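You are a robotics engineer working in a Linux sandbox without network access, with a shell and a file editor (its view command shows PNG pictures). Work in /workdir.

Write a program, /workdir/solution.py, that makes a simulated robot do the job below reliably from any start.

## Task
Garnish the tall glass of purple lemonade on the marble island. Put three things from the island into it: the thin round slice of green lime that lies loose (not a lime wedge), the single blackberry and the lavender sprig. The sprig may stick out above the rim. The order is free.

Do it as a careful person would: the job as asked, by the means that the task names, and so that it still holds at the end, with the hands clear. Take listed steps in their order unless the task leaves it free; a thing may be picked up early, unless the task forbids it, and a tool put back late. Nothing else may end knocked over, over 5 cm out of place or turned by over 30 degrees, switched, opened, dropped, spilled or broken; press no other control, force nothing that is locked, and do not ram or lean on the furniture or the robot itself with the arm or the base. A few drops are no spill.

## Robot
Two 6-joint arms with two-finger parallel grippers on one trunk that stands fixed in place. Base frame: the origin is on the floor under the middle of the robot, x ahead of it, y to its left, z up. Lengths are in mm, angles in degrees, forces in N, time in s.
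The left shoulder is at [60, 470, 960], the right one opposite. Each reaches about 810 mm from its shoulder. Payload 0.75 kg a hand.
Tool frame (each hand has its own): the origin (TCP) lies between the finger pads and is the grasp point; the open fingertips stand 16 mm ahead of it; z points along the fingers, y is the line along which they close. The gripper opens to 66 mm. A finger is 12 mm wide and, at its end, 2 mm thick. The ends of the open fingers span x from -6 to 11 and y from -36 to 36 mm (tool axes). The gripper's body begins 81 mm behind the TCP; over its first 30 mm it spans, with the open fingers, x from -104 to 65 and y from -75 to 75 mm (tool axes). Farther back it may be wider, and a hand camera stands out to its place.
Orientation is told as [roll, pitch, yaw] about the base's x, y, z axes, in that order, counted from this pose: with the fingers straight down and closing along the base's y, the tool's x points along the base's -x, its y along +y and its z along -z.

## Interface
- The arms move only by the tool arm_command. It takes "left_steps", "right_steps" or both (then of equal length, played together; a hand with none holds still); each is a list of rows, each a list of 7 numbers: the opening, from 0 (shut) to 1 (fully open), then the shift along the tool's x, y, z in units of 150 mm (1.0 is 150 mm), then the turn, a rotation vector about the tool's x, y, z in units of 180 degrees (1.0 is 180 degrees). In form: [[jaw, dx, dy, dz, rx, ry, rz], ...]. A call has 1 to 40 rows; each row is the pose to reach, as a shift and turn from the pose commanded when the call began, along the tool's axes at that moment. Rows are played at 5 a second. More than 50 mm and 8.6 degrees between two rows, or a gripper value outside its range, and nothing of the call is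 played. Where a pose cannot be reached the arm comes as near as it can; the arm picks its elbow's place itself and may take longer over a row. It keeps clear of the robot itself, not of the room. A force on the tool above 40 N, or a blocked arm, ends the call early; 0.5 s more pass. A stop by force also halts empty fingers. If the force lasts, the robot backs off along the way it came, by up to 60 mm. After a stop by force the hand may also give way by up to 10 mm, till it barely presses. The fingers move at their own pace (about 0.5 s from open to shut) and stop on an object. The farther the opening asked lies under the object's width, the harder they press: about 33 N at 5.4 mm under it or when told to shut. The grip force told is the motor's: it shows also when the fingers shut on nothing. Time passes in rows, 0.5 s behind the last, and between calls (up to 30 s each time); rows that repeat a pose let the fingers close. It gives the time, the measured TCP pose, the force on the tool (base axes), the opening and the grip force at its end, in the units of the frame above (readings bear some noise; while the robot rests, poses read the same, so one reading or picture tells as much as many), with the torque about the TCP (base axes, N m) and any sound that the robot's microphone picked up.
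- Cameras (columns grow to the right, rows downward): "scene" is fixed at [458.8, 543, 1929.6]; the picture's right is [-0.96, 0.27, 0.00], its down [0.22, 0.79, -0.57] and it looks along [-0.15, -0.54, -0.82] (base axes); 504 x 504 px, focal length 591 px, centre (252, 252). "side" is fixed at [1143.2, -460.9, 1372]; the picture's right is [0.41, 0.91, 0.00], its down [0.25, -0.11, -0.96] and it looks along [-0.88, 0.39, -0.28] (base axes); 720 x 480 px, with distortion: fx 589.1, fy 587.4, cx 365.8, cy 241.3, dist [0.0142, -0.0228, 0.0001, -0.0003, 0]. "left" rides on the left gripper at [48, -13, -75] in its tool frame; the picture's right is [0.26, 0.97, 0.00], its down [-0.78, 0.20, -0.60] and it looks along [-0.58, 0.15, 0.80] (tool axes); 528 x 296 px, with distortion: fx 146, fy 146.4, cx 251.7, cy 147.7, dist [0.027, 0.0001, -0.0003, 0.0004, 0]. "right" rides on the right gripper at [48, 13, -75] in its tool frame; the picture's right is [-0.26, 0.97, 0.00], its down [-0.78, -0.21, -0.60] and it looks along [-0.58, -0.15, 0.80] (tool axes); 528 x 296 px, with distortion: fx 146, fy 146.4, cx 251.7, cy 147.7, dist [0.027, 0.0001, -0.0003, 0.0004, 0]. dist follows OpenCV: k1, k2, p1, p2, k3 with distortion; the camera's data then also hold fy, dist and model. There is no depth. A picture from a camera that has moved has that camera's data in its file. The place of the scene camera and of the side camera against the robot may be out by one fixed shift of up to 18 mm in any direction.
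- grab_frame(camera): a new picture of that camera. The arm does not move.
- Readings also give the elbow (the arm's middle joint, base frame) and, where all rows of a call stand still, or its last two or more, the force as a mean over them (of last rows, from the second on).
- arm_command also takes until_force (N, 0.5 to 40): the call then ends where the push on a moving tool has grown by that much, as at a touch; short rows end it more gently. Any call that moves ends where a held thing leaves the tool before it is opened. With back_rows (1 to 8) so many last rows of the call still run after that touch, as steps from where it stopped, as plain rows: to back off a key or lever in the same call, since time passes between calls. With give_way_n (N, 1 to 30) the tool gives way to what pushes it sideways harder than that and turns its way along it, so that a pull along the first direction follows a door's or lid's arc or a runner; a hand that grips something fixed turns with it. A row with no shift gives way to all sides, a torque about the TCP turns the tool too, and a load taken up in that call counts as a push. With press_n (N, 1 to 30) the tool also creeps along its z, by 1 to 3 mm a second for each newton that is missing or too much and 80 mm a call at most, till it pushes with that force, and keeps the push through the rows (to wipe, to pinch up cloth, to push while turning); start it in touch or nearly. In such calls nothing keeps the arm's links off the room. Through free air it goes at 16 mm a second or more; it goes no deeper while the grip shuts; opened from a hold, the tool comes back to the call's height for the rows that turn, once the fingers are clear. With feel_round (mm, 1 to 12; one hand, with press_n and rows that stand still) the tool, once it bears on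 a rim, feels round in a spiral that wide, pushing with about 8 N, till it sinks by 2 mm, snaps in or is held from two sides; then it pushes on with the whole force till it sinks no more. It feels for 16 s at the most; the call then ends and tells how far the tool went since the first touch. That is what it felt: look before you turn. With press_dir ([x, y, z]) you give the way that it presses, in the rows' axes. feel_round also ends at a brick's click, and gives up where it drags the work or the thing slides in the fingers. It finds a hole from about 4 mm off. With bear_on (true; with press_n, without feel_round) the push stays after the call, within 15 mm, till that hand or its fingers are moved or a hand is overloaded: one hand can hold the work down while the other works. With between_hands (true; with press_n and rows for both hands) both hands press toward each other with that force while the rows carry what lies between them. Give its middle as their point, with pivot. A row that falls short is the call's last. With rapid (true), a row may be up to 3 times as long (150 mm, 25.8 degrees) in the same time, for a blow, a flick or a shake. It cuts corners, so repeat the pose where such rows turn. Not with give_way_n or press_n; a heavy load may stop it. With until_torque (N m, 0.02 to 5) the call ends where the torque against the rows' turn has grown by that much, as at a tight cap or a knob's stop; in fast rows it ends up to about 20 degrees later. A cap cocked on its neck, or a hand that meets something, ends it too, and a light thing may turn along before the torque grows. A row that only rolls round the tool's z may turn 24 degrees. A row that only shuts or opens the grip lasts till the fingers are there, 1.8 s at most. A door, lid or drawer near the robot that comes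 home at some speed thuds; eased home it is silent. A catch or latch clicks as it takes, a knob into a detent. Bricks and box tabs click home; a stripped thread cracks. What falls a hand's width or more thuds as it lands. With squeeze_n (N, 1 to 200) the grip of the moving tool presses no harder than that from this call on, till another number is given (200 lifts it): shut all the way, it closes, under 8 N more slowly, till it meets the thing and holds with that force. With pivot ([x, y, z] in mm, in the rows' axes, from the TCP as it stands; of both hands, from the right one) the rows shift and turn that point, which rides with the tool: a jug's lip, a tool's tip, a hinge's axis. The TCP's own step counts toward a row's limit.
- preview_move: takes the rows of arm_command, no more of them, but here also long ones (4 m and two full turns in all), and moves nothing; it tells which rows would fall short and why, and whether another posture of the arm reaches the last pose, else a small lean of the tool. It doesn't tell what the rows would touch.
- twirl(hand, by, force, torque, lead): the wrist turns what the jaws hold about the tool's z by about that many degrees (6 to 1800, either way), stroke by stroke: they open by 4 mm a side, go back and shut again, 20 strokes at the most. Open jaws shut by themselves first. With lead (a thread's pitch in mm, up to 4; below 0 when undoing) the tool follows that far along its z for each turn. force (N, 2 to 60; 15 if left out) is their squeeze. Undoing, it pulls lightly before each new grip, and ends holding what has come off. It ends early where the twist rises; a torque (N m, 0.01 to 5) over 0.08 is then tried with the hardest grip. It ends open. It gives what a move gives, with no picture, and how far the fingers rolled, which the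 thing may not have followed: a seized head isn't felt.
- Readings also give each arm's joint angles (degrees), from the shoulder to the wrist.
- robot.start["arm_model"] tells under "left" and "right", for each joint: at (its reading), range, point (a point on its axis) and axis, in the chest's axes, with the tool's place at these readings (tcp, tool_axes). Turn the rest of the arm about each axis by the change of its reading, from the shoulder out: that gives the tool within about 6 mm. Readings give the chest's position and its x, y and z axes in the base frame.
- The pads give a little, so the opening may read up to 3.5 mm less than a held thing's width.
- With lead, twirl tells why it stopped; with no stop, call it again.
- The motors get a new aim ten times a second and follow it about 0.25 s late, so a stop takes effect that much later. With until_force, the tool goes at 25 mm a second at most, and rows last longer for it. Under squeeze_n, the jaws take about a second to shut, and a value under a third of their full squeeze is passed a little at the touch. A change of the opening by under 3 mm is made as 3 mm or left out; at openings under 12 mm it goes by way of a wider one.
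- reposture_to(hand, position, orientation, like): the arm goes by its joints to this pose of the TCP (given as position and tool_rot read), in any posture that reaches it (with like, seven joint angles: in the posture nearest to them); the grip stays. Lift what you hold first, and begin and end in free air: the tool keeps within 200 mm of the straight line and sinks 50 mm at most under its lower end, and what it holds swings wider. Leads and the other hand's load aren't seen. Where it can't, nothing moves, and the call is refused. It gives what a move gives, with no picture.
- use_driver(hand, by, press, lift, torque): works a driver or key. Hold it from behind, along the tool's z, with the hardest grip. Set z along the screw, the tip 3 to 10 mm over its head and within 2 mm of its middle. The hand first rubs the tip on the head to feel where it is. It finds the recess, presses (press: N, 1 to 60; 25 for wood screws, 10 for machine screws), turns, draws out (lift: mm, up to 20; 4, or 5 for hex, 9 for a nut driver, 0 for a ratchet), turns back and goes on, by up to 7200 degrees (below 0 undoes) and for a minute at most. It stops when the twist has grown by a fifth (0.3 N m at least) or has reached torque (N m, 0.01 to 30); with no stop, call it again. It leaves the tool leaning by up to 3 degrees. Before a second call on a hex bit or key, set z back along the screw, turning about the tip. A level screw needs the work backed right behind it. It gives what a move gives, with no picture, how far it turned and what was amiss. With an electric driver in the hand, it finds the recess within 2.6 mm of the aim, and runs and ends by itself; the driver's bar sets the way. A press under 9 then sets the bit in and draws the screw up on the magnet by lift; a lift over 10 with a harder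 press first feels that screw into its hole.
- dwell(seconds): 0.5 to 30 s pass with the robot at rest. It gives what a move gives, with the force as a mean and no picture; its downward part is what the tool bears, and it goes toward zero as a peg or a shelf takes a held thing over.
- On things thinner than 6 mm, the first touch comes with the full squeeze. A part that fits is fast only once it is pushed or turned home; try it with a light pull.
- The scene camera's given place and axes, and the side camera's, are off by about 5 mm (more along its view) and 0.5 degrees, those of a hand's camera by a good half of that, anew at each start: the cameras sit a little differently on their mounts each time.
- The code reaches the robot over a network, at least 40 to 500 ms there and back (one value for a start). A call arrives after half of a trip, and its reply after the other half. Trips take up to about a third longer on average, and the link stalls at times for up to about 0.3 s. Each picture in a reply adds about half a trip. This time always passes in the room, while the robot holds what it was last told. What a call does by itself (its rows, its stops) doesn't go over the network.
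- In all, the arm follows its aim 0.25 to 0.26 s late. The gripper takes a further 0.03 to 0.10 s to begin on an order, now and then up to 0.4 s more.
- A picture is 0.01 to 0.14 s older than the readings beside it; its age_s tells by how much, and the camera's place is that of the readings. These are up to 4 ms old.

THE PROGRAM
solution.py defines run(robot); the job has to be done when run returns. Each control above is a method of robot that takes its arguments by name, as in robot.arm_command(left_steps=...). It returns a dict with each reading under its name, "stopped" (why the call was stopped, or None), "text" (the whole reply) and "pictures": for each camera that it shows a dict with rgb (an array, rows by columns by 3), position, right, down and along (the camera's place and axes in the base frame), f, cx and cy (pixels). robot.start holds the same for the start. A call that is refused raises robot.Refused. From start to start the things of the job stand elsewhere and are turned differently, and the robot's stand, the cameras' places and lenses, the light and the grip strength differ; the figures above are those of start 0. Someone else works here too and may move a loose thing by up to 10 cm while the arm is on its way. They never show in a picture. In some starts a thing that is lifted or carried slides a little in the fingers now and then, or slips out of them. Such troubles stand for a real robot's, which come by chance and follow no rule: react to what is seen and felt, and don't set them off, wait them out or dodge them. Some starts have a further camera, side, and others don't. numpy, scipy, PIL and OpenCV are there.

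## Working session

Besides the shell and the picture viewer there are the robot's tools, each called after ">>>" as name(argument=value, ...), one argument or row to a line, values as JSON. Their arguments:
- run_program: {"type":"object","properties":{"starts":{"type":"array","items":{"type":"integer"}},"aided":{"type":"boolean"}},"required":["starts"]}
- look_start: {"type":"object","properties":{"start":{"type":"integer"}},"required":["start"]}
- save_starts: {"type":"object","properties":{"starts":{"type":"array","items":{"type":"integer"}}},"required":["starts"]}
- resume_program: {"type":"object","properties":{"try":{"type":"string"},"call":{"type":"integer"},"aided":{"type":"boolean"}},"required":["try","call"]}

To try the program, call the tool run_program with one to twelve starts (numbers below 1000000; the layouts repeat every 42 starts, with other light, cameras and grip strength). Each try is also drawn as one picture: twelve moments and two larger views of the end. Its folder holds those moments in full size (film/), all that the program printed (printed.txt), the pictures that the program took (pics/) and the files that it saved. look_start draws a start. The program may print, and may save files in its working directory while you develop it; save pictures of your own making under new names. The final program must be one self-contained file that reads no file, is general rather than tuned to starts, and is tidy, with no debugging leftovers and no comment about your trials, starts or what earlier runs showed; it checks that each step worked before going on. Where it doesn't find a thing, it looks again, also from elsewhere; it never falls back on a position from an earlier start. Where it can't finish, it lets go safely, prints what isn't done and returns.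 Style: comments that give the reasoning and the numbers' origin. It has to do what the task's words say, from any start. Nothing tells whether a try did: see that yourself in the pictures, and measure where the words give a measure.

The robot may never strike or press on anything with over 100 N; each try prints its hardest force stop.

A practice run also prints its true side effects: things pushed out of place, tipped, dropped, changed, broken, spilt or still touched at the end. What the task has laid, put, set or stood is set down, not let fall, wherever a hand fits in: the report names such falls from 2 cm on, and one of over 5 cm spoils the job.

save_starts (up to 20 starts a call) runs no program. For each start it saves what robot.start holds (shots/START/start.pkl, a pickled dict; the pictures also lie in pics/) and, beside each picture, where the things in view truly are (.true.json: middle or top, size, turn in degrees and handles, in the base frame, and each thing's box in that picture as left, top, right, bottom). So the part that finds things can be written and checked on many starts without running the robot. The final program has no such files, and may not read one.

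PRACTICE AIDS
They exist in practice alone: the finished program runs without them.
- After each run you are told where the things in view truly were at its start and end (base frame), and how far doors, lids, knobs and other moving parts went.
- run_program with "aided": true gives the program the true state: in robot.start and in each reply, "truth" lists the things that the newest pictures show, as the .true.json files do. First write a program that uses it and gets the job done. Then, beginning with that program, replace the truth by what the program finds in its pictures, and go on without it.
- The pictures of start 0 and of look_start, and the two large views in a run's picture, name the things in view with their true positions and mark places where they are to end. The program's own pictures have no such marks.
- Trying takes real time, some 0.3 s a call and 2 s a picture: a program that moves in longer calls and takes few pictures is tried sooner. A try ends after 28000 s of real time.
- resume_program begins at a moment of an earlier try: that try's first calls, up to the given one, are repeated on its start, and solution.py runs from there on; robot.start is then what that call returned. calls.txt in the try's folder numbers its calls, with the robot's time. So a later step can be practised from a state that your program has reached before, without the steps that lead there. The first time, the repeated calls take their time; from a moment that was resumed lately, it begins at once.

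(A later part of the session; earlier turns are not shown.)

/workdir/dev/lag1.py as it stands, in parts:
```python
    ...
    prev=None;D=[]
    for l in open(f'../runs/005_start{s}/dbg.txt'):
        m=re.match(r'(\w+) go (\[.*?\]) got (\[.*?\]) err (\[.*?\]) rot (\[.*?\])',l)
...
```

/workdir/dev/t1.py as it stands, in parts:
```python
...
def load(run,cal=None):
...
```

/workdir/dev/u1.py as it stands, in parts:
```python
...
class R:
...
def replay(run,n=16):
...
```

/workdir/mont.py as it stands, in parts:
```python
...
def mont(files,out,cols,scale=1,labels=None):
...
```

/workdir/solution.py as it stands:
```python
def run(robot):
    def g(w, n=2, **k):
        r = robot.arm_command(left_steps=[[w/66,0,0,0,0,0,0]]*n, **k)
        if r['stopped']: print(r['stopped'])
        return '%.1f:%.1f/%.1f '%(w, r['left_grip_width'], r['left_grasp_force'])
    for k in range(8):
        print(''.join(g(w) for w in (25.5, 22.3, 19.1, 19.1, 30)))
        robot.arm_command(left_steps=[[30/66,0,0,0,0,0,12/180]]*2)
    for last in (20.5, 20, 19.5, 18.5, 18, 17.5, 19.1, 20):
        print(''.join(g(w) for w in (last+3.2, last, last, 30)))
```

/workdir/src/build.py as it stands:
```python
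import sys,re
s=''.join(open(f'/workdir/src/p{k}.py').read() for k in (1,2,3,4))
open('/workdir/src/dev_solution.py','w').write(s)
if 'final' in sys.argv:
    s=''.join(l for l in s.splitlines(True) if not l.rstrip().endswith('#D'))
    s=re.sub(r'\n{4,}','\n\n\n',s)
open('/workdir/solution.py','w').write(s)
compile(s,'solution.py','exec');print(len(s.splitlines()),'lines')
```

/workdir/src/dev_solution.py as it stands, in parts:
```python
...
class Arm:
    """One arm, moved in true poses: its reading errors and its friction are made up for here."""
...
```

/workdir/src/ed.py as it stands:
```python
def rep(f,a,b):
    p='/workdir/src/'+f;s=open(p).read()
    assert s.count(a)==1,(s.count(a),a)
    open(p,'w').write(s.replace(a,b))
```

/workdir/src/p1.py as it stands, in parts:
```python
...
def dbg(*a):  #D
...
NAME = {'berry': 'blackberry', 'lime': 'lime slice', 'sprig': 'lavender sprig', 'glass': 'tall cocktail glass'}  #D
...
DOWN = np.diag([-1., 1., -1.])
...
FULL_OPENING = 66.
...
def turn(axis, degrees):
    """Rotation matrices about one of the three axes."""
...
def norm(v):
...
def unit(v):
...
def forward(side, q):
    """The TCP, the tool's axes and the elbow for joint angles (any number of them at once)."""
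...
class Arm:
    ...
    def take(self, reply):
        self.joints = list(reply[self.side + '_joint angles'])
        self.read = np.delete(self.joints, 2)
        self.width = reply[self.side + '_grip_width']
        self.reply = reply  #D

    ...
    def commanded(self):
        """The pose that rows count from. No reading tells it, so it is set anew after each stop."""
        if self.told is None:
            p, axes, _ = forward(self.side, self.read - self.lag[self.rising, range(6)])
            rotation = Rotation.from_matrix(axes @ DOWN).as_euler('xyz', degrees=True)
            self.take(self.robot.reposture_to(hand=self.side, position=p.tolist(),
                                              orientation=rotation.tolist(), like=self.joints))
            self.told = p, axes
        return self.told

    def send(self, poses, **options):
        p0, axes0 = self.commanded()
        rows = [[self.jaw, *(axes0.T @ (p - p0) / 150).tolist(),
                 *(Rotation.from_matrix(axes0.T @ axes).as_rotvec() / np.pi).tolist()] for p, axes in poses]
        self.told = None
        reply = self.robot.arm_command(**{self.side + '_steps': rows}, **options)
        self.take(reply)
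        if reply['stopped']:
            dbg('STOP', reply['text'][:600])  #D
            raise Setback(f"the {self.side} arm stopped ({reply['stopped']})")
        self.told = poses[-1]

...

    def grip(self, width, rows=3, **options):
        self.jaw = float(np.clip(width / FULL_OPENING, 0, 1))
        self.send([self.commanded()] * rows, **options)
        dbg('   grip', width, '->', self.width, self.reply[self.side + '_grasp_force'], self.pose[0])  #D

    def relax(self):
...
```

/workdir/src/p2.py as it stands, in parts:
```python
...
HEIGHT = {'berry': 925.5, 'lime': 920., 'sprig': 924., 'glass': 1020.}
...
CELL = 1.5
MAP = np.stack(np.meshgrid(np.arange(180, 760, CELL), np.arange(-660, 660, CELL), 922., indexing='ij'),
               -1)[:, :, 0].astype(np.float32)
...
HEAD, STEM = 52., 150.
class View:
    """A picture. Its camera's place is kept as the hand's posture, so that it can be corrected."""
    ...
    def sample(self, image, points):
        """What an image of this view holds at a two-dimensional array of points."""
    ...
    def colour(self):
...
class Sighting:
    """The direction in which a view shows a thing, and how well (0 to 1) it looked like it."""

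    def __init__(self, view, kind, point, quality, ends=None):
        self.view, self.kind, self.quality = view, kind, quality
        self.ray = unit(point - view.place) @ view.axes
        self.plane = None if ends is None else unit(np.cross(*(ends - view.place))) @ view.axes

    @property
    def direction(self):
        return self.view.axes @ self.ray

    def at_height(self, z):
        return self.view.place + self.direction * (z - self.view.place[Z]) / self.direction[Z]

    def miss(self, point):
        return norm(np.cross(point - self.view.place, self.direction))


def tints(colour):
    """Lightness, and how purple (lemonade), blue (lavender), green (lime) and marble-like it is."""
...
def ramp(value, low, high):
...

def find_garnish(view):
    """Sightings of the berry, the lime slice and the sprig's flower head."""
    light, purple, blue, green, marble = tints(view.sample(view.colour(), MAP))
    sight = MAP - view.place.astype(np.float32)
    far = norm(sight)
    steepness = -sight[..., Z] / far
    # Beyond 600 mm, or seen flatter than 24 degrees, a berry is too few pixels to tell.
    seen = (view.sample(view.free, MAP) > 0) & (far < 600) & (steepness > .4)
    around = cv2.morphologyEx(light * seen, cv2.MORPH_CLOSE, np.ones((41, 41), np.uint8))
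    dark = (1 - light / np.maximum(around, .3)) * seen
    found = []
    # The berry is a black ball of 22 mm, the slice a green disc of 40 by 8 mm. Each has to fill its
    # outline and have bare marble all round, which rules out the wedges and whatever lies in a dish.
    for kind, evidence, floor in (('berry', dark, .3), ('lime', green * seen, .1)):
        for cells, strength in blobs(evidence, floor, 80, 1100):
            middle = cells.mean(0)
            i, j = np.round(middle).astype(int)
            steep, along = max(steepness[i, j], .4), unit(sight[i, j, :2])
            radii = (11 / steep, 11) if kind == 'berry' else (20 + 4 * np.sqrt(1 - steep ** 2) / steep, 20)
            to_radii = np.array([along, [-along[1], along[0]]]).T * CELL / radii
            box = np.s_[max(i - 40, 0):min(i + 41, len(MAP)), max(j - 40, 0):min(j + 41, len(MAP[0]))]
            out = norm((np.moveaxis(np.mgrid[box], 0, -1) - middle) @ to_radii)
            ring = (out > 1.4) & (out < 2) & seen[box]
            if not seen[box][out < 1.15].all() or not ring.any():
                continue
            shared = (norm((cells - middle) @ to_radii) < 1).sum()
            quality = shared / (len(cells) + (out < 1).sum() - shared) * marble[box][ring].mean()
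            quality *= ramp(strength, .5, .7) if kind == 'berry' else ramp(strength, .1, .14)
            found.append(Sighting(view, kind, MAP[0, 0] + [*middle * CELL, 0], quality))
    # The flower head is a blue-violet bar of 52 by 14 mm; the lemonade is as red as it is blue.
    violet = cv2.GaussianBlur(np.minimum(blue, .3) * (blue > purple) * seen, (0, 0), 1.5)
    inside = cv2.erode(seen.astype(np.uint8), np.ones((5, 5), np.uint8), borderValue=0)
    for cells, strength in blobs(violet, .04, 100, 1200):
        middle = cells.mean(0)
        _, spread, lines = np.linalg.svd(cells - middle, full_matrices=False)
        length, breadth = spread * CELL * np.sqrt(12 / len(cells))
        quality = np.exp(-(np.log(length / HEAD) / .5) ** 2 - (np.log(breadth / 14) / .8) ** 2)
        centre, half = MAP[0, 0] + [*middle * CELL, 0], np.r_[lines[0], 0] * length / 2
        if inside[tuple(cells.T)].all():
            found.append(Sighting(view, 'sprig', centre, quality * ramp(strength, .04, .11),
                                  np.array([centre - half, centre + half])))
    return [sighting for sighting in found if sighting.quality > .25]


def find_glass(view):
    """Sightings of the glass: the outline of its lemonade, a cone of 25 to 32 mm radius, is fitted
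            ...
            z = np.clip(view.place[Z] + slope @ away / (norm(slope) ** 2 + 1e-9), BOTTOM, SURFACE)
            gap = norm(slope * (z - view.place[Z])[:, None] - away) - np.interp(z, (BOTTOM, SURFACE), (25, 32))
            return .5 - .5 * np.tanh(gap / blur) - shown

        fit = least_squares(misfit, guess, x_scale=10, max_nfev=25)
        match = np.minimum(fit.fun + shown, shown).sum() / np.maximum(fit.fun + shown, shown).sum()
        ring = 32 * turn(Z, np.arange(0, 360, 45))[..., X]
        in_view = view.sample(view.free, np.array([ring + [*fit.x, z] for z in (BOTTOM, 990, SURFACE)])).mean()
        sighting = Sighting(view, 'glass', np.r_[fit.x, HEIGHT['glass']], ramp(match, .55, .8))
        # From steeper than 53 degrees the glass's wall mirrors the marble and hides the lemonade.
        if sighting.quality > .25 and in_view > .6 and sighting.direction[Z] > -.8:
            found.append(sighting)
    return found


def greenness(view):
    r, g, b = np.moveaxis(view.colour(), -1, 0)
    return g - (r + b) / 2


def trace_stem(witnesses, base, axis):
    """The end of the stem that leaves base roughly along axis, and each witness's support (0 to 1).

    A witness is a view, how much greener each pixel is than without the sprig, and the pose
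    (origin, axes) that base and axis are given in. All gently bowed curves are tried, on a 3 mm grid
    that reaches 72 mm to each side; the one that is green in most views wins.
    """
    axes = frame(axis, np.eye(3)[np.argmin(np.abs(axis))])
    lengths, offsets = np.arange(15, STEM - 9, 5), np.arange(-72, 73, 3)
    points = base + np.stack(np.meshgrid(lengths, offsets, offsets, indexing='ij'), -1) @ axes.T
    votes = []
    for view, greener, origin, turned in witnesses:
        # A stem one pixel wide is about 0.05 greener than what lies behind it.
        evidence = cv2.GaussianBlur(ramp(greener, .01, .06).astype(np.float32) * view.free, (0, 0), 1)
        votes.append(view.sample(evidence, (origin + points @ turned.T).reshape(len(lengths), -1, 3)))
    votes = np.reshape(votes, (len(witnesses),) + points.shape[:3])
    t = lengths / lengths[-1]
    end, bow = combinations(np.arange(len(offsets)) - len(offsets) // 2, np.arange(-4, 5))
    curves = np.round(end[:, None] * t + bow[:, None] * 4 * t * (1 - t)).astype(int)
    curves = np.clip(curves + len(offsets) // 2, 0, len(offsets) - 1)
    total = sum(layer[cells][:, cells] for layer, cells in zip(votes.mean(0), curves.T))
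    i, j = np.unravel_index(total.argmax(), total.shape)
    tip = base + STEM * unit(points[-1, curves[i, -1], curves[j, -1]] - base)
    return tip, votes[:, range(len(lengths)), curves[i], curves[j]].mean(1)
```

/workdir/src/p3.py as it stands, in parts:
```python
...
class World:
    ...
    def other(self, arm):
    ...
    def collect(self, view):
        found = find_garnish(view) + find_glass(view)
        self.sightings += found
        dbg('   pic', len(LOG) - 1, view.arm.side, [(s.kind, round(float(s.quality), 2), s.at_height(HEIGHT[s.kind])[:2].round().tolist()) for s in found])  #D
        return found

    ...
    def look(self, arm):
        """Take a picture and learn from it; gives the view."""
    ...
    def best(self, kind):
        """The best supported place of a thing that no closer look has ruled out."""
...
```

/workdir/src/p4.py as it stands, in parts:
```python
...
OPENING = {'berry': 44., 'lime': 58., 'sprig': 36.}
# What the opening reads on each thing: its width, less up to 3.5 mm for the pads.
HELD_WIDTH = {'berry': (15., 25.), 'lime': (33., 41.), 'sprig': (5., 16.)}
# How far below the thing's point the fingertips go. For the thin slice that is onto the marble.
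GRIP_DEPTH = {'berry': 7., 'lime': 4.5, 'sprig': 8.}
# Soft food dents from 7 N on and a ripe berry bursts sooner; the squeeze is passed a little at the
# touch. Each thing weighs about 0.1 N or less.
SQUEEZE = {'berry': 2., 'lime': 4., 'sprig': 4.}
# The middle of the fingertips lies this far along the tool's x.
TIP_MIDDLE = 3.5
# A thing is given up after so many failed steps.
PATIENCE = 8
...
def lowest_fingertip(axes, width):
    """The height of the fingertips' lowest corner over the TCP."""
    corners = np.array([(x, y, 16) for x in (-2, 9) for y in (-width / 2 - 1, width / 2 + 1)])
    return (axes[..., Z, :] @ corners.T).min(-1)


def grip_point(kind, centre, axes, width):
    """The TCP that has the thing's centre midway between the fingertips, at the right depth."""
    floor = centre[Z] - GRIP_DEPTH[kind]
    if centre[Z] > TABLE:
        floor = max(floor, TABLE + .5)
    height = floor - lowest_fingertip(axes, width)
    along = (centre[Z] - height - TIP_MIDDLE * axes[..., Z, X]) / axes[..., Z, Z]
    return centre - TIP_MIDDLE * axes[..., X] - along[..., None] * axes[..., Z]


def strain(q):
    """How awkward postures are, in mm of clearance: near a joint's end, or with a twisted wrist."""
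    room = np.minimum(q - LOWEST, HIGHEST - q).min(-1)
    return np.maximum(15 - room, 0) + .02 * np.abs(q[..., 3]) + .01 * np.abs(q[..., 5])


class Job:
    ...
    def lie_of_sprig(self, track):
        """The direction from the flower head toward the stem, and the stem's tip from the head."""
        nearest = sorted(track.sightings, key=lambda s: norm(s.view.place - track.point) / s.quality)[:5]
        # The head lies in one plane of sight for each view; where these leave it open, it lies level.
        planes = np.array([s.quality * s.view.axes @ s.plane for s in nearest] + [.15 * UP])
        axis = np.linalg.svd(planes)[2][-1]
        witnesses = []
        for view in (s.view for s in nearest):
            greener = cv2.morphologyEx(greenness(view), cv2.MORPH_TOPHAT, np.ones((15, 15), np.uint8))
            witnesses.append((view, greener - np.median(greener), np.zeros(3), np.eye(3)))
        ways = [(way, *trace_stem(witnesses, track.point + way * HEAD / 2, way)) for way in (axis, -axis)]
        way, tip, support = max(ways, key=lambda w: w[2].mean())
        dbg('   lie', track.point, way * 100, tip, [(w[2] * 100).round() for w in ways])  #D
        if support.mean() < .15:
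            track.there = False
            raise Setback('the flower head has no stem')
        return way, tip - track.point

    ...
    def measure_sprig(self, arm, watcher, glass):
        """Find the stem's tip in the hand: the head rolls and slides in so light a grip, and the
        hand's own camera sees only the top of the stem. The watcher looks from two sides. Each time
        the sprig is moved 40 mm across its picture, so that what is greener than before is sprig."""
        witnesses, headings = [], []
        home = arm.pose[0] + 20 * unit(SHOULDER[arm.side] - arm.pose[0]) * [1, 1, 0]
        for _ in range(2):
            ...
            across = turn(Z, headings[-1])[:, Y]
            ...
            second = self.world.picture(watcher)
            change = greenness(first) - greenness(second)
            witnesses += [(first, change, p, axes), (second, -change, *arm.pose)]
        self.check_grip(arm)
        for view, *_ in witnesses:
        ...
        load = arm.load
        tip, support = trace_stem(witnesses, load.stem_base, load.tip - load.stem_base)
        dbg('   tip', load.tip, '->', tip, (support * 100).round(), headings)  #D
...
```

View /workdir/m1.png

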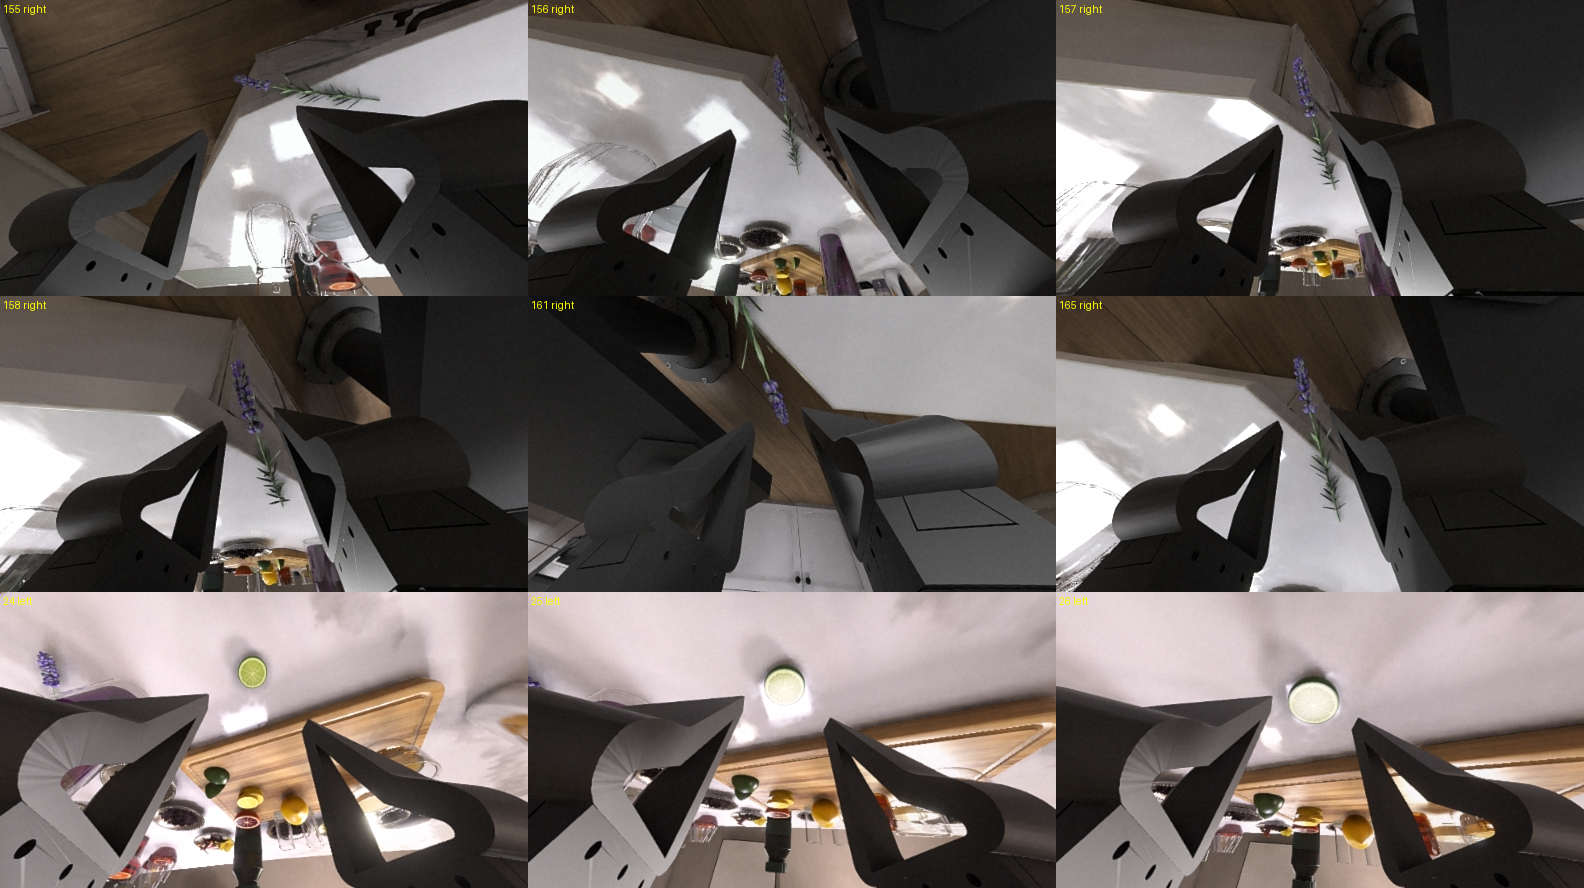

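```bash
cd /workdir; cat dev/u1.py | head -40; cat mont.py
```

```text
import sys,glob,os;sys.path.insert(0,'/workdir/src');os.chdir('/tmp')
from dev_solution import *
import dev_solution as S
class R:
    def __init__(s,L): s.start=L[0]['r']
    def grab_frame(s,camera): return s.e['r']
def replay(run,n=16):
    L=pickle.load(open(run+'/log.pkl','rb'));r=R(L);J=Job(r);W=J.world
    for e in L[1:n+1]:
        a=W.arms[e['arm']=='right'];a.read=e['q'];a.width=e['w'];r.e=e;W.collect(W.picture(a))
    W.calibrate();return J,L,truth(L[0]['r'])
if __name__=='__main__':
  for run in sorted(glob.glob('/workdir/runs/009*')):
    t=time.time();J,L,T=replay(run);W=J.world;o=[]
    for k in NAME:
        b=W.best(k);tt=T[NAME[k]];Xt=np.array(tt['centre'],float)
        if k=='sprig':Xt=Xt+turn(2,tt['yaw'])@[70,1,-2]
        o.append((k[0],round(float(b.weight),1),(b.point-Xt).round(1).tolist()[:3 if k=='sprig' else 2]) if b else None)
    print(run[-7:],round(W.rms,2),o,[(t.kind,round(float(t.weight),1)) for t in W.tracks if t is not W.best(t.kind) and t.weight>.2],round(time.time()-t,1))
    b=W.best('sprig')
    try:
        t=time.time();way,tip=J.lie_of_sprig(b);tt=T[NAME['sprig']];F=turn(2,tt['yaw']);print('    way',way@F*100,'tip',(b.point+tip-tt['centre'])@F,'head z',b.point[2].round(),round(time.time()-t,1),open('dbg.txt').read().splitlines()[-1].split('] [')[-1])
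        for k in('berry','lime'): J.choose_grip(k,W.best(k).point)
        J.choose_grip('sprig',b.point+6*way,way);print(''.join(open('dbg.txt').readlines()[-3:]),end='')
    except Exception as e: print('   ',repr(e))
import sys
from PIL import Image, ImageDraw
def mont(files,out,cols,scale=1,labels=None):
    ims=[Image.open(f).convert('RGB') if isinstance(f,str) else f for f in files]
    w=max(i.width for i in ims);h=max(i.height for i in ims)
    w=int(w*scale);h=int(h*scale)
    rows=(len(ims)+cols-1)//cols
    M=Image.new('RGB',(w*cols,h*rows))
    for k,im in enumerate(ims):
        im=im.resize((int(im.width*scale),int(im.height*scale)),Image.LANCZOS)
        if labels: ImageDraw.Draw(im).text((3,3),str(labels[k]),fill=(255,255,0))
        M.paste(im,((k%cols)*w,(k//cols)*h))
    M.save(out)
```

```bash
cd /workdir; (cd src; python3 build.py); cat > dev/s1.py <<'E'
import sys;sys.path.insert(0,'/workdir/dev');sys.path.insert(0,'/workdir')
from u1 import *
from mont import mont
from PIL import Image
def view(run,i,cache={}):
    if run not in cache:
        L=pickle.load(open(glob.glob('/workdir/runs/'+run+'*')[0]+'/log.pkl','rb'));cache[run]=L
    L=cache[run];r=R(L);e=L[i];a=Arm(r,e['arm']);a.read=e['q'];a.width=e['w'];a.errors=e['errors'] if i>16 else L[-1]['errors'] if L[-1]['arm']==e['arm'] else [x for x in L[1:] if x['arm']==e['arm']][-1]['errors']
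    return View(e['r']['pictures'][e['arm']],a)
def ridge(v):
    r,g,b=np.moveaxis(v.colour(),-1,0)
    o=[]
    for c in (g-r,g-b):
        o.append(c-cv2.medianBlur((np.clip(c*255+128,0,255)).astype(np.uint8),15).astype(np.float32)/255+128/255)
    return np.minimum(*o)
if __name__=='__main__':
    ims=[]
    for run,i in (('016_start22',35),('016_start22',36),('016_start0',155),('016_start0',156),('016_start0',12),('016_start31',12)):
        v=view(run,i);gr=cv2.morphologyEx(greenness(v),cv2.MORPH_TOPHAT,np.ones((15,15),np.uint8));gr-=np.median(gr)
        ims+=[Image.fromarray(v.rgb),Image.fromarray((ramp(gr,.01,.06)*255*v.free).astype(np.uint8)),Image.fromarray((ramp(ridge(v),.01,.05)*255*v.free).astype(np.uint8))]
    mont(ims,'/workdir/m1.png',3,.9)
E
python3 dev/s1.py
```

```text
1279 lines
```

View /workdir/m1.png

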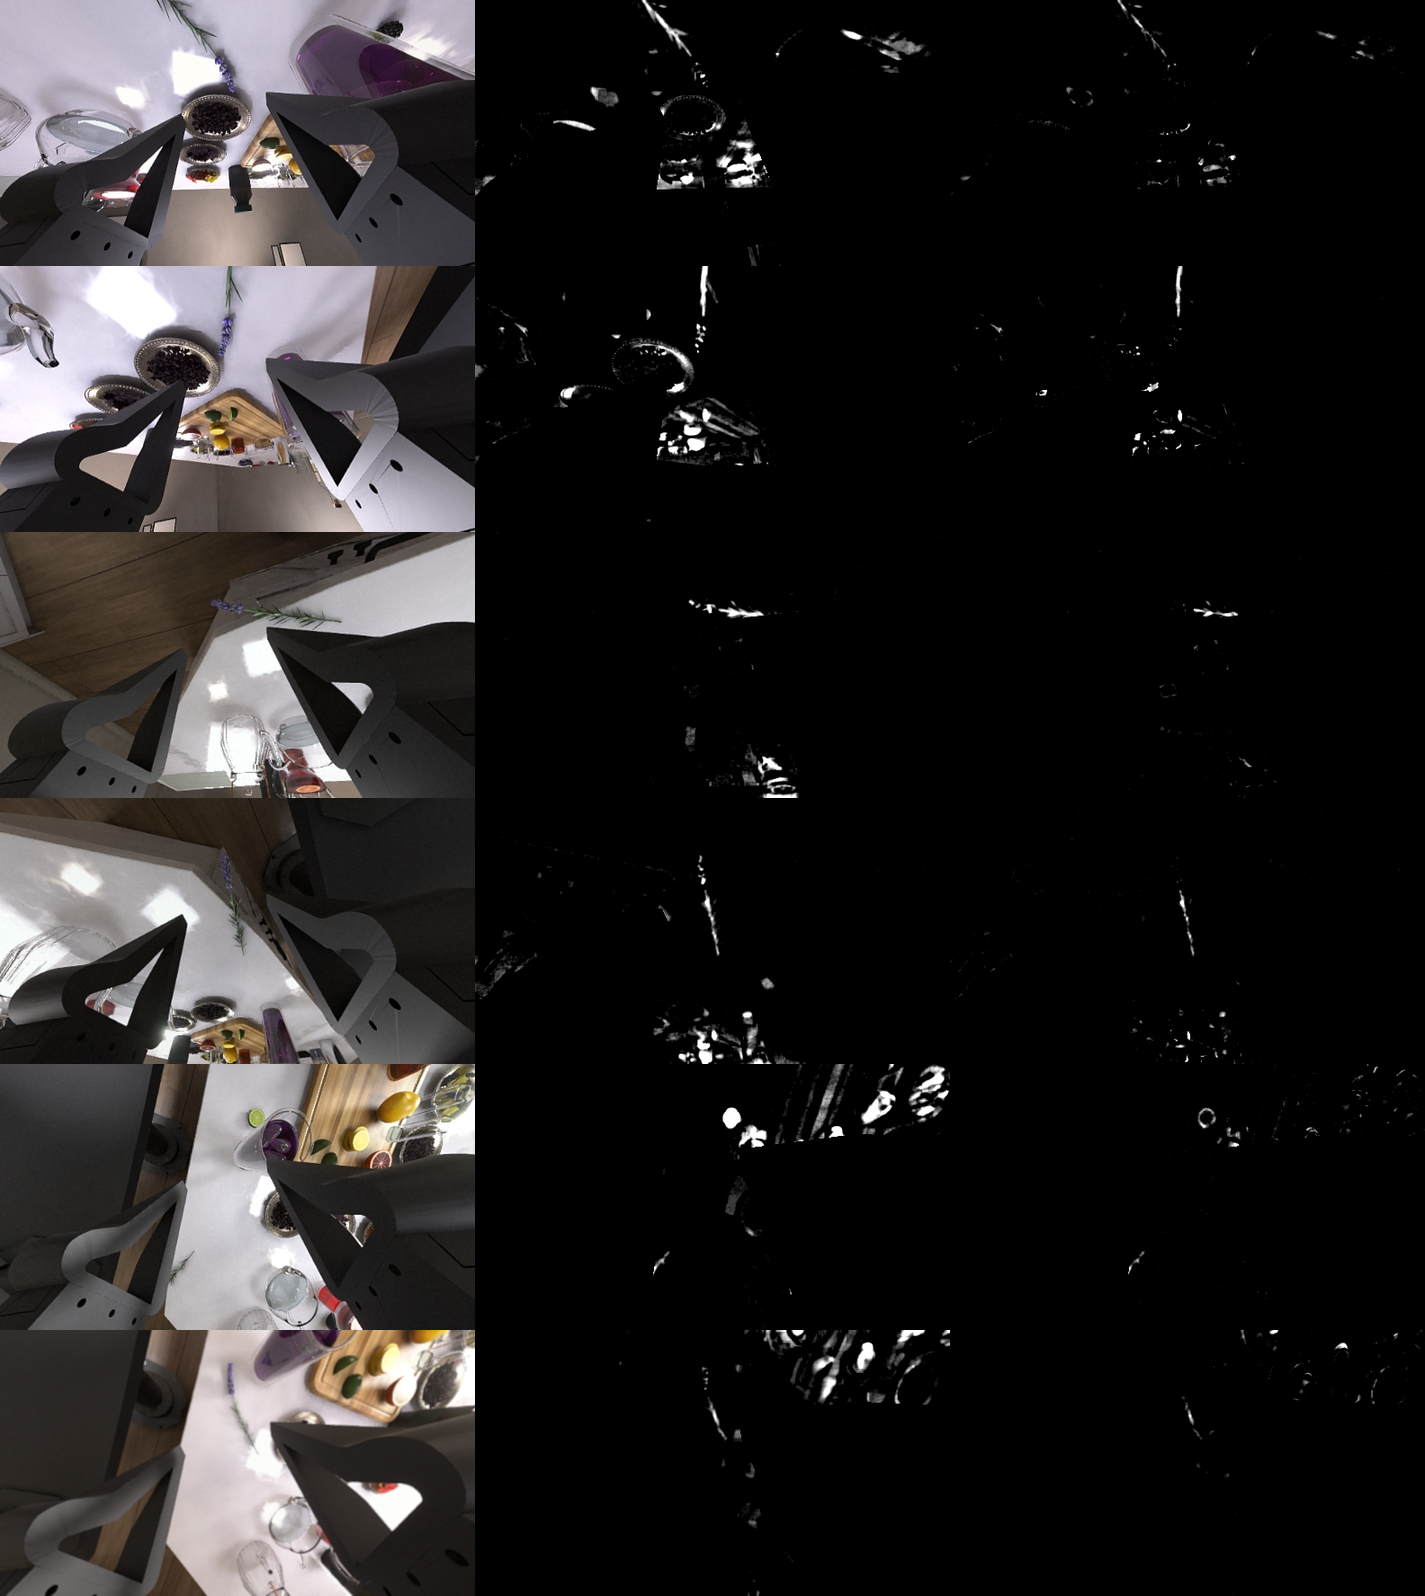

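```bash
cd /workdir/src; cat > /tmp/e1.py <<'E'
import sys; sys.path.insert(0,'/workdir/src')
from ed import rep
# ---- arm
rep('p1.py', """        self.width = reply[self.side + '_grip_width']
""", """        self.width, self.force = reply[self.side + '_grip_width'], reply[self.side + '_grasp_force']
""")
rep('p1.py', '''    @property
    def pose(self):
        return forward(self.side, self.q)[:2]
''', '''    @property
    def pose(self):
        return forward(self.side, self.q)[:2]

    @property
    def holds(self):
        """Empty fingers read 0.3 N at most, unless they are shut on each other."""
        return self.force > .5 and self.width > 1.5
''')
rep('p1.py', '''        """The pose that rows count from. No reading tells it, so it is set anew after each stop."""
''', '''        """The pose that rows count from. No reading tells it, so where it is not known it is set."""
''')
rep('p1.py', '''            dbg('STOP', reply['text'][:600])  #D
''', '''            dbg('STOP', reply['stopped'], self.pose[0], self.width, self.force, reply[self.side + '_ft_force'], reply['t'])  #D
            if 'pose is now the measured one' in reply['stopped']:
                axes = Rotation.from_euler('xyz', reply[self.side + '_tool_rot'], degrees=True).as_matrix() @ DOWN
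                self.told = np.array(reply[self.side + '_position']), axes
''')
rep('p1.py', '''    def grip(self, width, rows=3, **options):
        self.jaw = float(np.clip(width / FULL_OPENING, 0, 1))
        self.send([self.commanded()] * rows, **options)
        dbg('   grip', width, '->', self.width, self.reply[self.side + '_grasp_force'], self.pose[0])  #D
''', '''    def grip(self, width, squeeze=200):
        """Set the opening. A thing that rebounds from the pads stops the call, so it is given again."""
        self.jaw = float(np.clip(width / FULL_OPENING, 0, 1))
        try:
            self.send([self.commanded()] * 3, squeeze_n=squeeze)
        except Setback:
            self.send([self.commanded()] * 3)
        dbg('   grip', round(width, 1), '->', self.width, self.force, self.pose[0])  #D

    def wait(self):
        """Hold still for a second, for new readings."""
        self.take(self.robot.dwell(seconds=1))
''')
# ---- vision
rep('p2.py', '''def find_garnish(view):
    """Sightings of the berry, the lime slice and the sprig's flower head."""
    light, purple, blue, green, marble = tints(view.sample(view.colour(), MAP))
    sight = MAP - view.place.astype(np.float32)
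    far = norm(sight)
    steepness = -sight[..., Z] / far
    # Beyond 600 mm, or seen flatter than 24 degrees, a berry is too few pixels to tell.
    seen = (view.sample(view.free, MAP) > 0) & (far < 600) & (steepness > .4)
    around''', '''def overhead(view, cells):
    """The tints of a map's cells, the directions in which they are seen, and which are seen well."""
    sight = cells - view.place.astype(np.float32)
    # Beyond 600 mm, or seen flatter than 24 degrees, a berry is too few pixels to tell.
    seen = (view.sample(view.free, cells) > 0) & (norm(sight) < 600) & (unit(sight)[..., Z] < -.4)
    return tints(view.sample(view.colour(), cells)), unit(sight), seen


def find_fruit(view):
    """Sightings of the berry and the lime slice."""
    (light, _, _, green, marble), sight, seen = overhead(view, MAP)
    around''')
rep('p2.py', "max(steepness[i, j], .4)", "max(-sight[i, j, Z], .4)")
rep('p2.py', '''    # The flower head is a blue-violet bar of 52 by 14 mm; the lemonade is as red as it is blue.
    violet''', '''    return found


def find_flower(view, height):
    """Sightings of the sprig's flower head, on a map at the height where it is expected."""
    level = MAP + np.float32([0, 0, height - MAP[0, 0, Z]])
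    (_, purple, blue, _, _), _, seen = overhead(view, level)
    found = []
    # It is a blue-violet bar of 52 by 14 mm; the lemonade is as red as it is blue.
    violet''')
rep('p2.py', "centre, half = MAP[0, 0] + [*middle * CELL, 0]", "centre, half = level[0, 0] + [*middle * CELL, 0]")
rep('p2.py', "    return [sighting for sighting in found if sighting.quality > .25]\n", "    return found\n")
rep('p2.py', '''        sighting = Sighting(view, 'glass', np.r_[fit.x, HEIGHT['glass']], ramp(match, .55, .8))
        # From steeper than 53 degrees the glass's wall mirrors the marble and hides the lemonade.
        if sighting.quality > .25 and in_view''', '''        sighting = Sighting(view, 'glass', np.r_[fit.x, HEIGHT['glass']], ramp(match, .55, .8))
        # From steeper than 53 degrees the glass's wall mirrors the marble and hides the lemonade.
        if in_view''')
rep('p2.py', '''    return g - (r + b) / 2

''', '''    return g - (r + b) / 2


def green_lines(view):
    """How much greener each pixel is than its surroundings, against both red and blue. Thin stems
    stand out by this, but neither wood nor brass does, nor anything broad."""
    r, g, b = np.moveaxis(view.colour(), -1, 0)
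    contrasts = (np.clip(128 + 255 * (g - other), 0, 255).astype(np.uint8) for other in (r, b))
    return np.minimum(*((c.astype(np.float32) - cv2.medianBlur(c, 15)) / 255 for c in contrasts))

''')
rep('p2.py', '''    """The end of the stem that leaves base roughly along axis, and each witness's support (0 to 1).
''', '''    """The end of the stem that leaves base roughly along axis, and each witness's support (0 to 1)
    for its near and its far half.
''')
rep('p2.py', "    return tip, votes[:, range(len(lengths)), curves[i], curves[j]].mean(1)",
 "    support = votes[:, range(len(lengths)), curves[i], curves[j]]\n    return tip, *(half.mean(1) for half in np.array_split(support, 2, axis=1))")
rep('p3.py', '''        found = find_garnish(view) + find_glass(view)
''', '''        sprig = self.best('sprig')
        height = sprig.point[Z] if sprig and sprig.weight > 1 else HEIGHT['sprig']
        found = [s for s in find_fruit(view) + find_flower(view, height) + find_glass(view) if s.quality > .25]
''')
rep('p4.py', '''        witnesses = []
        for view in (s.view for s in nearest):
            greener = cv2.morphologyEx(greenness(view), cv2.MORPH_TOPHAT, np.ones((15, 15), np.uint8))
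            witnesses.append((view, greener - np.median(greener), np.zeros(3), np.eye(3)))
        ways = [(way, *trace_stem(witnesses, track.point + way * HEAD / 2, way)) for way in (axis, -axis)]
        way, tip, support = max(ways, key=lambda w: w[2].mean())
        dbg('   lie', track.point, way * 100, tip, [(w[2] * 100).round() for w in ways])  #D
        if support.mean() < .15:
''', '''        witnesses = [(s.view, green_lines(s.view), np.zeros(3), np.eye(3)) for s in nearest]
        # The near half of the stem decides the side: farther out, other green things come into play.
        ways = [(way, *trace_stem(witnesses, track.point + way * HEAD / 2, way)) for way in (axis, -axis)]
        way, tip, support, _ = max(ways, key=lambda w: w[2].mean())
        dbg('   lie', track.point, way * 100, tip, [((w[2] * 100).round().tolist(), (w[3] * 100).round().tolist()) for w in ways])  #D
        if support.mean() < .1:
''')
rep('p4.py', "        tip, support = trace_stem(witnesses, load.stem_base, load.tip - load.stem_base)", "        tip, _, support = trace_stem(witnesses, load.stem_base, load.tip - load.stem_base)")
E
python3 /tmp/e1.py && python3 build.py && cd .. && cat > dev/s2.py <<'E'
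import sys;sys.path.insert(0,'/workdir/dev');sys.path.insert(0,'/workdir')
from u1 import *
import re
def upto(run):
    # replays the survey and the first two close views of the sprig
    J,L,T=replay(run);W=J.world
    txt=open(run+'/dbg.txt').read().split('===== sprig')[1].split('   lie')[0]
    for i in map(int,re.findall(r'pic (\d+)',txt)):
        e=L[i];a=W.arms[e['arm']=='right'];a.read=e['q'];a.width=e['w'];W.robot.e=e;W.look(a)
    return J,L,T
if __name__=='__main__':
  for run in sorted(glob.glob('/workdir/runs/016*'))+sorted(glob.glob('/workdir/runs/009*')):
    J,L,T=upto(run) if '016' in run else replay(run);W=J.world;b=W.best('sprig');tt=T[NAME['sprig']];F=turn(2,tt['yaw'])
    try:
        way,tip=J.lie_of_sprig(b);print(run[-11:],'way',way@F*100,'tip',(b.point+tip-tt['centre'])@F,'head z',b.point[2].round(),open('dbg.txt').read().splitlines()[-1].split('] [(')[-1].replace('.0','').replace(',',''))
    except Exception as e: print(run[-11:],repr(e),open('dbg.txt').read().splitlines()[-1].split('] [(')[-1].replace('.0','').replace(',',''))
E
python3 dev/s2.py
```

```text
1316 lines
/016_start0 way [-96.5   1.5  26.3] tip [-105.5   -3.    17.1] head z 906.0 [0 0 0 0] [0 0 0 0]) ([32 33 49 32] [22 0 29 16])]
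016_start22 way [-86.5  39.  -31.7] tip [-95.8  17.7 -22.2] head z 926.0 [31 18 16 1 7] [0 0 19 2 0]) ([5 0 5 0 5] [26 4 9 0 18])]
/016_start3 way [-88.1  38.9 -26.9] tip [-94.7  20.4  -8.2] head z 926.0 [20 26 18 0 5] [31 0 19 1 0]) ([0 0 0 0 0] [0 0 0 0 0])]
016_start31 way [-89.3  39.3 -22.1] tip [-98.4  21.6  -9.6] head z 928.0 [3 9 33 26 23] [9 7 19 11 4]) ([1 3 0 0 0] [0 1 0 0 0])]
/016_start5 way [-90.   38.  -21.5] tip [-98.9  19.7  -8. ] head z 928.0 [19 14 21 18 8] [8 0 15 16 0]) ([0 0 0 0 0] [0 0 0 0 0])]
/016_start7 way [-88.8  46.    1.3] tip [-96.9  24.6  -5.3] head z 921.0 [33 10 7 12 9] [0 0 0 19 0]) ([0 0 0 0 0] [0 2 0 0 0])]
/009_start0 way [-98.4   1.4  17.8] tip [-107.5   -0.6   11.3] head z 909.0 [43 23 21] [28 16 14]) ([0 0 0] [0 0 0])]
009_start10 Setback('the flower head has no stem') [0 1 0 0] [0 1 0 0]) ([12 0 14 8] [13 1 27 5])]
009_start11 Setback('the flower head has no stem') [0 0 0 0 0] [1 0 0 6 0]) ([12 0 0 3 0] [8 3 0 0 2])]
009_start13 Setback('the flower head has no stem') [7 0 0 0 0] [0 0 1 0 0]) ([3 20 0 24 1] [2 13 3 46 1])]
009_start18 Setback('the flower head has no stem') [3 0 4 10 12] [3 3 0 9 9]) ([4 0 0 5 5] [0 0 0 39 0])]
009_start22 Setback('the flower head has no stem') [0 0 0 3 0] [32 0 1 0 0]) ([18 0 5 2 13] [18 3 0 1 8])]
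/009_start3 way [-89.2  38.  -24.4] tip [-96.8  21.8 -14.2] head z 927.0 [17 0 7 14 24] [19 1 0 14 21]) ([0 0 0 0 0] [0 0 0 0 0])]
009_start31 way [-88.8  38.5 -25. ] tip [-76.   26.7 -84.3] head z 927.0 [33 8 32 1 1] [10 0 39 0 0]) ([0 0 0 0 1] [0 0 0 22 0])]
009_start34 Setback('the flower head has no stem') [0 6 17] [3 4 22]) ([0 0 0] [0 0 0])]
009_start38 Setback('the flower head has no stem') [0 0 0 0 0] [0 0 5 0 0]) ([8 3 17 16 0] [5 5 11 0 0])]
/009_start5 way [-89.6  37.9 -23.1] tip [-98.8  22.4 -12.5] head z 927.0 [15 12 8 27] [16 14 0 8]) ([0 0 0 0] [0 0 0 0])]
/009_start7 Setback('the flower head has no stem') [0 0 0 0 0] [0 0 0 0 4]) ([6 8 8 18 0] [0 18 0 28 16])]
```

```bash
cd /workdir/src; cat > /tmp/e2.py <<'E'
import sys; sys.path.insert(0,'/workdir/src')
from ed import rep
rep('p2.py', '''def greenness(view):
    r, g, b = np.moveaxis(view.colour(), -1, 0)
    return g - (r + b) / 2


def green_lines(view):
    """How much greener each pixel is than its surroundings, against both red and blue. Thin stems
    stand out by this, but neither wood nor brass does, nor anything broad."""
    r, g, b = np.moveaxis(view.colour(), -1, 0)
    contrasts = (np.clip(128 + 255 * (g - other), 0, 255).astype(np.uint8) for other in (r, b))
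    return np.minimum(*((c.astype(np.float32) - cv2.medianBlur(c, 15)) / 255 for c in contrasts))
''', '''def new_green(view, before):
    """How surely (0 to 1) each pixel shows a stem that an earlier view from the same place did not.
    A stem one pixel wide is about 0.05 greener than what lies behind it."""
    r, g, b = np.moveaxis(view.colour() - before.colour(), -1, 0)
    return ramp(g - (r + b) / 2, .01, .06)


def green_lines(view):
    """How surely each pixel shows a stem, from one view: it has to be greener than its surroundings
    against both red and blue, which holds neither for wood and brass nor for anything broad."""
    r, g, b = np.moveaxis(view.colour(), -1, 0)
    contrasts = (np.clip(128 + 255 * (g - other), 0, 255).astype(np.uint8) for other in (r, b))
    return ramp(np.minimum(*(c.astype(np.float32) - cv2.medianBlur(c, 15) for c in contrasts)) / 255, .005, .035)
''')
rep('p2.py', '''    A witness is a view, how much greener each pixel is than without the sprig, and the pose
    (origin, axes) that base and axis are given in. All gently bowed curves are tried, on a 3 mm grid
    that reaches 72 mm to each side; the one that is green in most views wins.
''', '''    A witness is a view, how surely each of its pixels shows a stem, and the pose (origin, axes) that
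    base and axis are given in. All gently bowed curves are tried, on a 3 mm grid that reaches 72 mm
    to each side; the one that is green in most views wins.
''')
rep('p2.py', '''    for view, greener, origin, turned in witnesses:
        # A stem one pixel wide is about 0.05 greener than what lies behind it.
        evidence = cv2.GaussianBlur(ramp(greener, .01, .06).astype(np.float32) * view.free, (0, 0), 1)
''', '''    for view, stem, origin, turned in witnesses:
        evidence = cv2.GaussianBlur(stem.astype(np.float32) * view.free, (0, 0), 1)
''')
rep('p4.py', '''            change = greenness(first) - greenness(second)
            witnesses += [(first, change, p, axes), (second, -change, *arm.pose)]
''', '''            witnesses += [(first, new_green(first, second), p, axes), (second, new_green(second, first), *arm.pose)]
''')
E
python3 /tmp/e2.py && python3 build.py && cd .. && python3 dev/s2.py
```

```text
1316 lines
/016_start0 way [-96.5   1.5  26.3] tip [-105.5   -3.    17.1] head z 906.0 [0 0 0 0] [0 2 0 0]) ([57 55 74 58] [50 0 56 39])]
016_start22 way [-86.5  39.  -31.7] tip [-96.1  18.3 -16.6] head z 926.0 [44 42 42 6 18] [0 0 47 14 0]) ([10 0 10 0 8] [41 7 13 0 25])]
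/016_start3 way [-88.1  38.9 -26.9] tip [-94.7  20.4  -8.2] head z 926.0 [46 44 44 0 16] [62 0 46 8 0]) ([0 0 0 0 0] [0 0 0 1 0])]
016_start31 way [-89.3  39.3 -22.1] tip [-98.6  18.8  -9.6] head z 928.0 [14 29 58 55 46] [26 25 47 27 13]) ([5 10 0 0 0] [0 4 0 0 0])]
/016_start5 way [-90.   38.  -21.5] tip [-97.8  24.5 -20. ] head z 928.0 [47 36 48 43 16] [29 0 30 38 0]) ([0 1 1 0 0] [0 0 1 0 0])]
/016_start7 way [-88.8  46.    1.3] tip [-97.3  21.9  -2.3] head z 921.0 [59 30 17 35 21] [0 0 0 37 0]) ([0 0 0 0 0] [0 10 0 0 0])]
/009_start0 way [-98.4   1.4  17.8] tip [-107.5   -0.6   11.3] head z 909.0 [70 46 46] [58 41 34]) ([0 0 0] [0 0 0])]
009_start10 way [-88.9  38.  -25.4] tip [-85.   17.7 -19.2] head z 914.0 [0 4 2 0] [0 5 0 0]) ([31 0 35 25] [34 12 55 19])]
009_start11 Setback('the flower head has no stem') [0 0 0 0 1] [4 0 0 15 3]) ([31 5 2 9 1] [26 15 0 1 10])]
009_start13 way [-89.5  37.7 -24.1] tip [-103.4   22.9   -9.3] head z 926.0 [21 0 0 0 1] [0 0 3 0 0]) ([15 44 7 44 1] [15 40 19 62 13])]
009_start18 way [-87.   41.5 -26.8] tip [-96.8  15.7 -15. ] head z 927.0 [14 0 14 28 32] [14 12 0 28 27]) ([0 0 0 15 20] [15 0 0 13 22])]
009_start22 way [-87.2  37.8 -31.2] tip [-96.3  18.5 -14.3] head z 927.0 [9 0 8 1 0] [14 0 19 13 0]) ([44 3 14 10 36] [45 14 0 6 25])]
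/009_start3 way [-89.2  38.  -24.4] tip [-96.8  21.8 -14.2] head z 927.0 [42 1 18 35 54] [46 7 0 36 48]) ([0 0 0 0 0] [0 0 0 0 0])]
009_start31 way [-88.8  38.5 -25. ] tip [-96.4  21.4 -32.9] head z 927.0 [58 45 60 2 4] [53 13 19 0 6]) ([0 0 0 0 10] [0 0 0 35 2])]
009_start34 way [-95.4  28.8  -7.7] tip [-104.3   14.4    3.3] head z 931.0 [1 20 36] [16 16 47]) ([0 0 1] [0 0 0])]
009_start38 way [-88.2  39.5 -25.5] tip [-97.7  29.6 -20. ] head z 929.0 [0 0 2 1 0] [0 1 13 1 0]) ([23 13 40 30 0] [19 19 30 0 0])]
/009_start5 way [-89.6  37.9 -23.1] tip [-98.7  22.2 -15.4] head z 927.0 [43 28 10 51] [47 37 0 16]) ([0 0 0 1] [1 1 0 0])]
/009_start7 way [-88.9  45.5   3.7] tip [-97.6  20.9  -1.3] head z 921.0 [0 0 0 0 1] [0 0 0 0 14]) ([15 26 22 44 1] [0 35 0 47 30])]
```

```bash
cd /workdir/src; cat > /tmp/e3.py <<'E'
import sys; sys.path.insert(0,'/workdir/src')
from ed import rep
rep('p4.py', '''# What the opening reads on each thing: its width, less up to 3.5 mm for the pads.
HELD_WIDTH = {'berry': (15., 25.), 'lime': (33., 41.), 'sprig': (5., 16.)}
# How far below the thing's point the fingertips go. For the thin slice that is onto the marble.
GRIP_DEPTH = {'berry': 7., 'lime': 4.5, 'sprig': 8.}
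# Soft food dents from 7 N on and a ripe berry bursts sooner; the squeeze is passed a little at the
# touch. Each thing weighs about 0.1 N or less.
SQUEEZE = {'berry': 2., 'lime': 4., 'sprig': 4.}
# The middle of the fingertips lies this far along the tool's x.
TIP_MIDDLE = 3.5
''', '''# The height of the fingertips when they grip: under the berry's widest part, on the marble for the
# thin slice, and 8 mm under the middle of the flower head.
GRIP_DEPTH = {'berry': 7., 'lime': 5.5, 'sprig': 8.}
# The fingertips reach from here to there along the tool's x.
TIP_EDGE = (-2., 9.)
''')
rep('p4.py', "for x in (-2, 9) for y in (-width / 2 - 1, width / 2 + 1)])", "for x in TIP_EDGE for y in (-width / 2 - 1, width / 2 + 1)])")
rep('p4.py', '''    """The TCP that has the thing's centre midway between the fingertips, at the right depth."""
    floor = centre[Z] - GRIP_DEPTH[kind]
    if centre[Z] > TABLE:
        floor = max(floor, TABLE + .5)
    height = floor - lowest_fingertip(axes, width)
    along = (centre[Z] - height - TIP_MIDDLE * axes[..., Z, X]) / axes[..., Z, Z]
    return centre - TIP_MIDDLE * axes[..., X] - along[..., None] * axes[..., Z]
''', '''    """The TCP that has the thing's centre midway between the fingertips, at the right depth."""
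    floor = centre[Z] - GRIP_DEPTH[kind]
    if centre[Z] > TABLE:
        floor = max(floor, TABLE - .5)
    # Of a slanting fingertip only the lower corner reaches well down the slice's side.
    x = np.interp(axes[..., Z, X] * (kind == 'lime'), (-.5, .5), TIP_EDGE[::-1])[..., None]
    if kind == 'lime':
        p = centre - x * axes[..., X] - 16 * axes[..., Z]
    else:
        height = floor - lowest_fingertip(axes, width)
        along = (centre[Z] - height - x[..., 0] * axes[..., Z, X]) / axes[..., Z, Z]
        p = centre - x * axes[..., X] - along[..., None] * axes[..., Z]
    p[..., Z] = floor - lowest_fingertip(axes, width)
    return p
''')
E
echo
```

```text
(no output)
```

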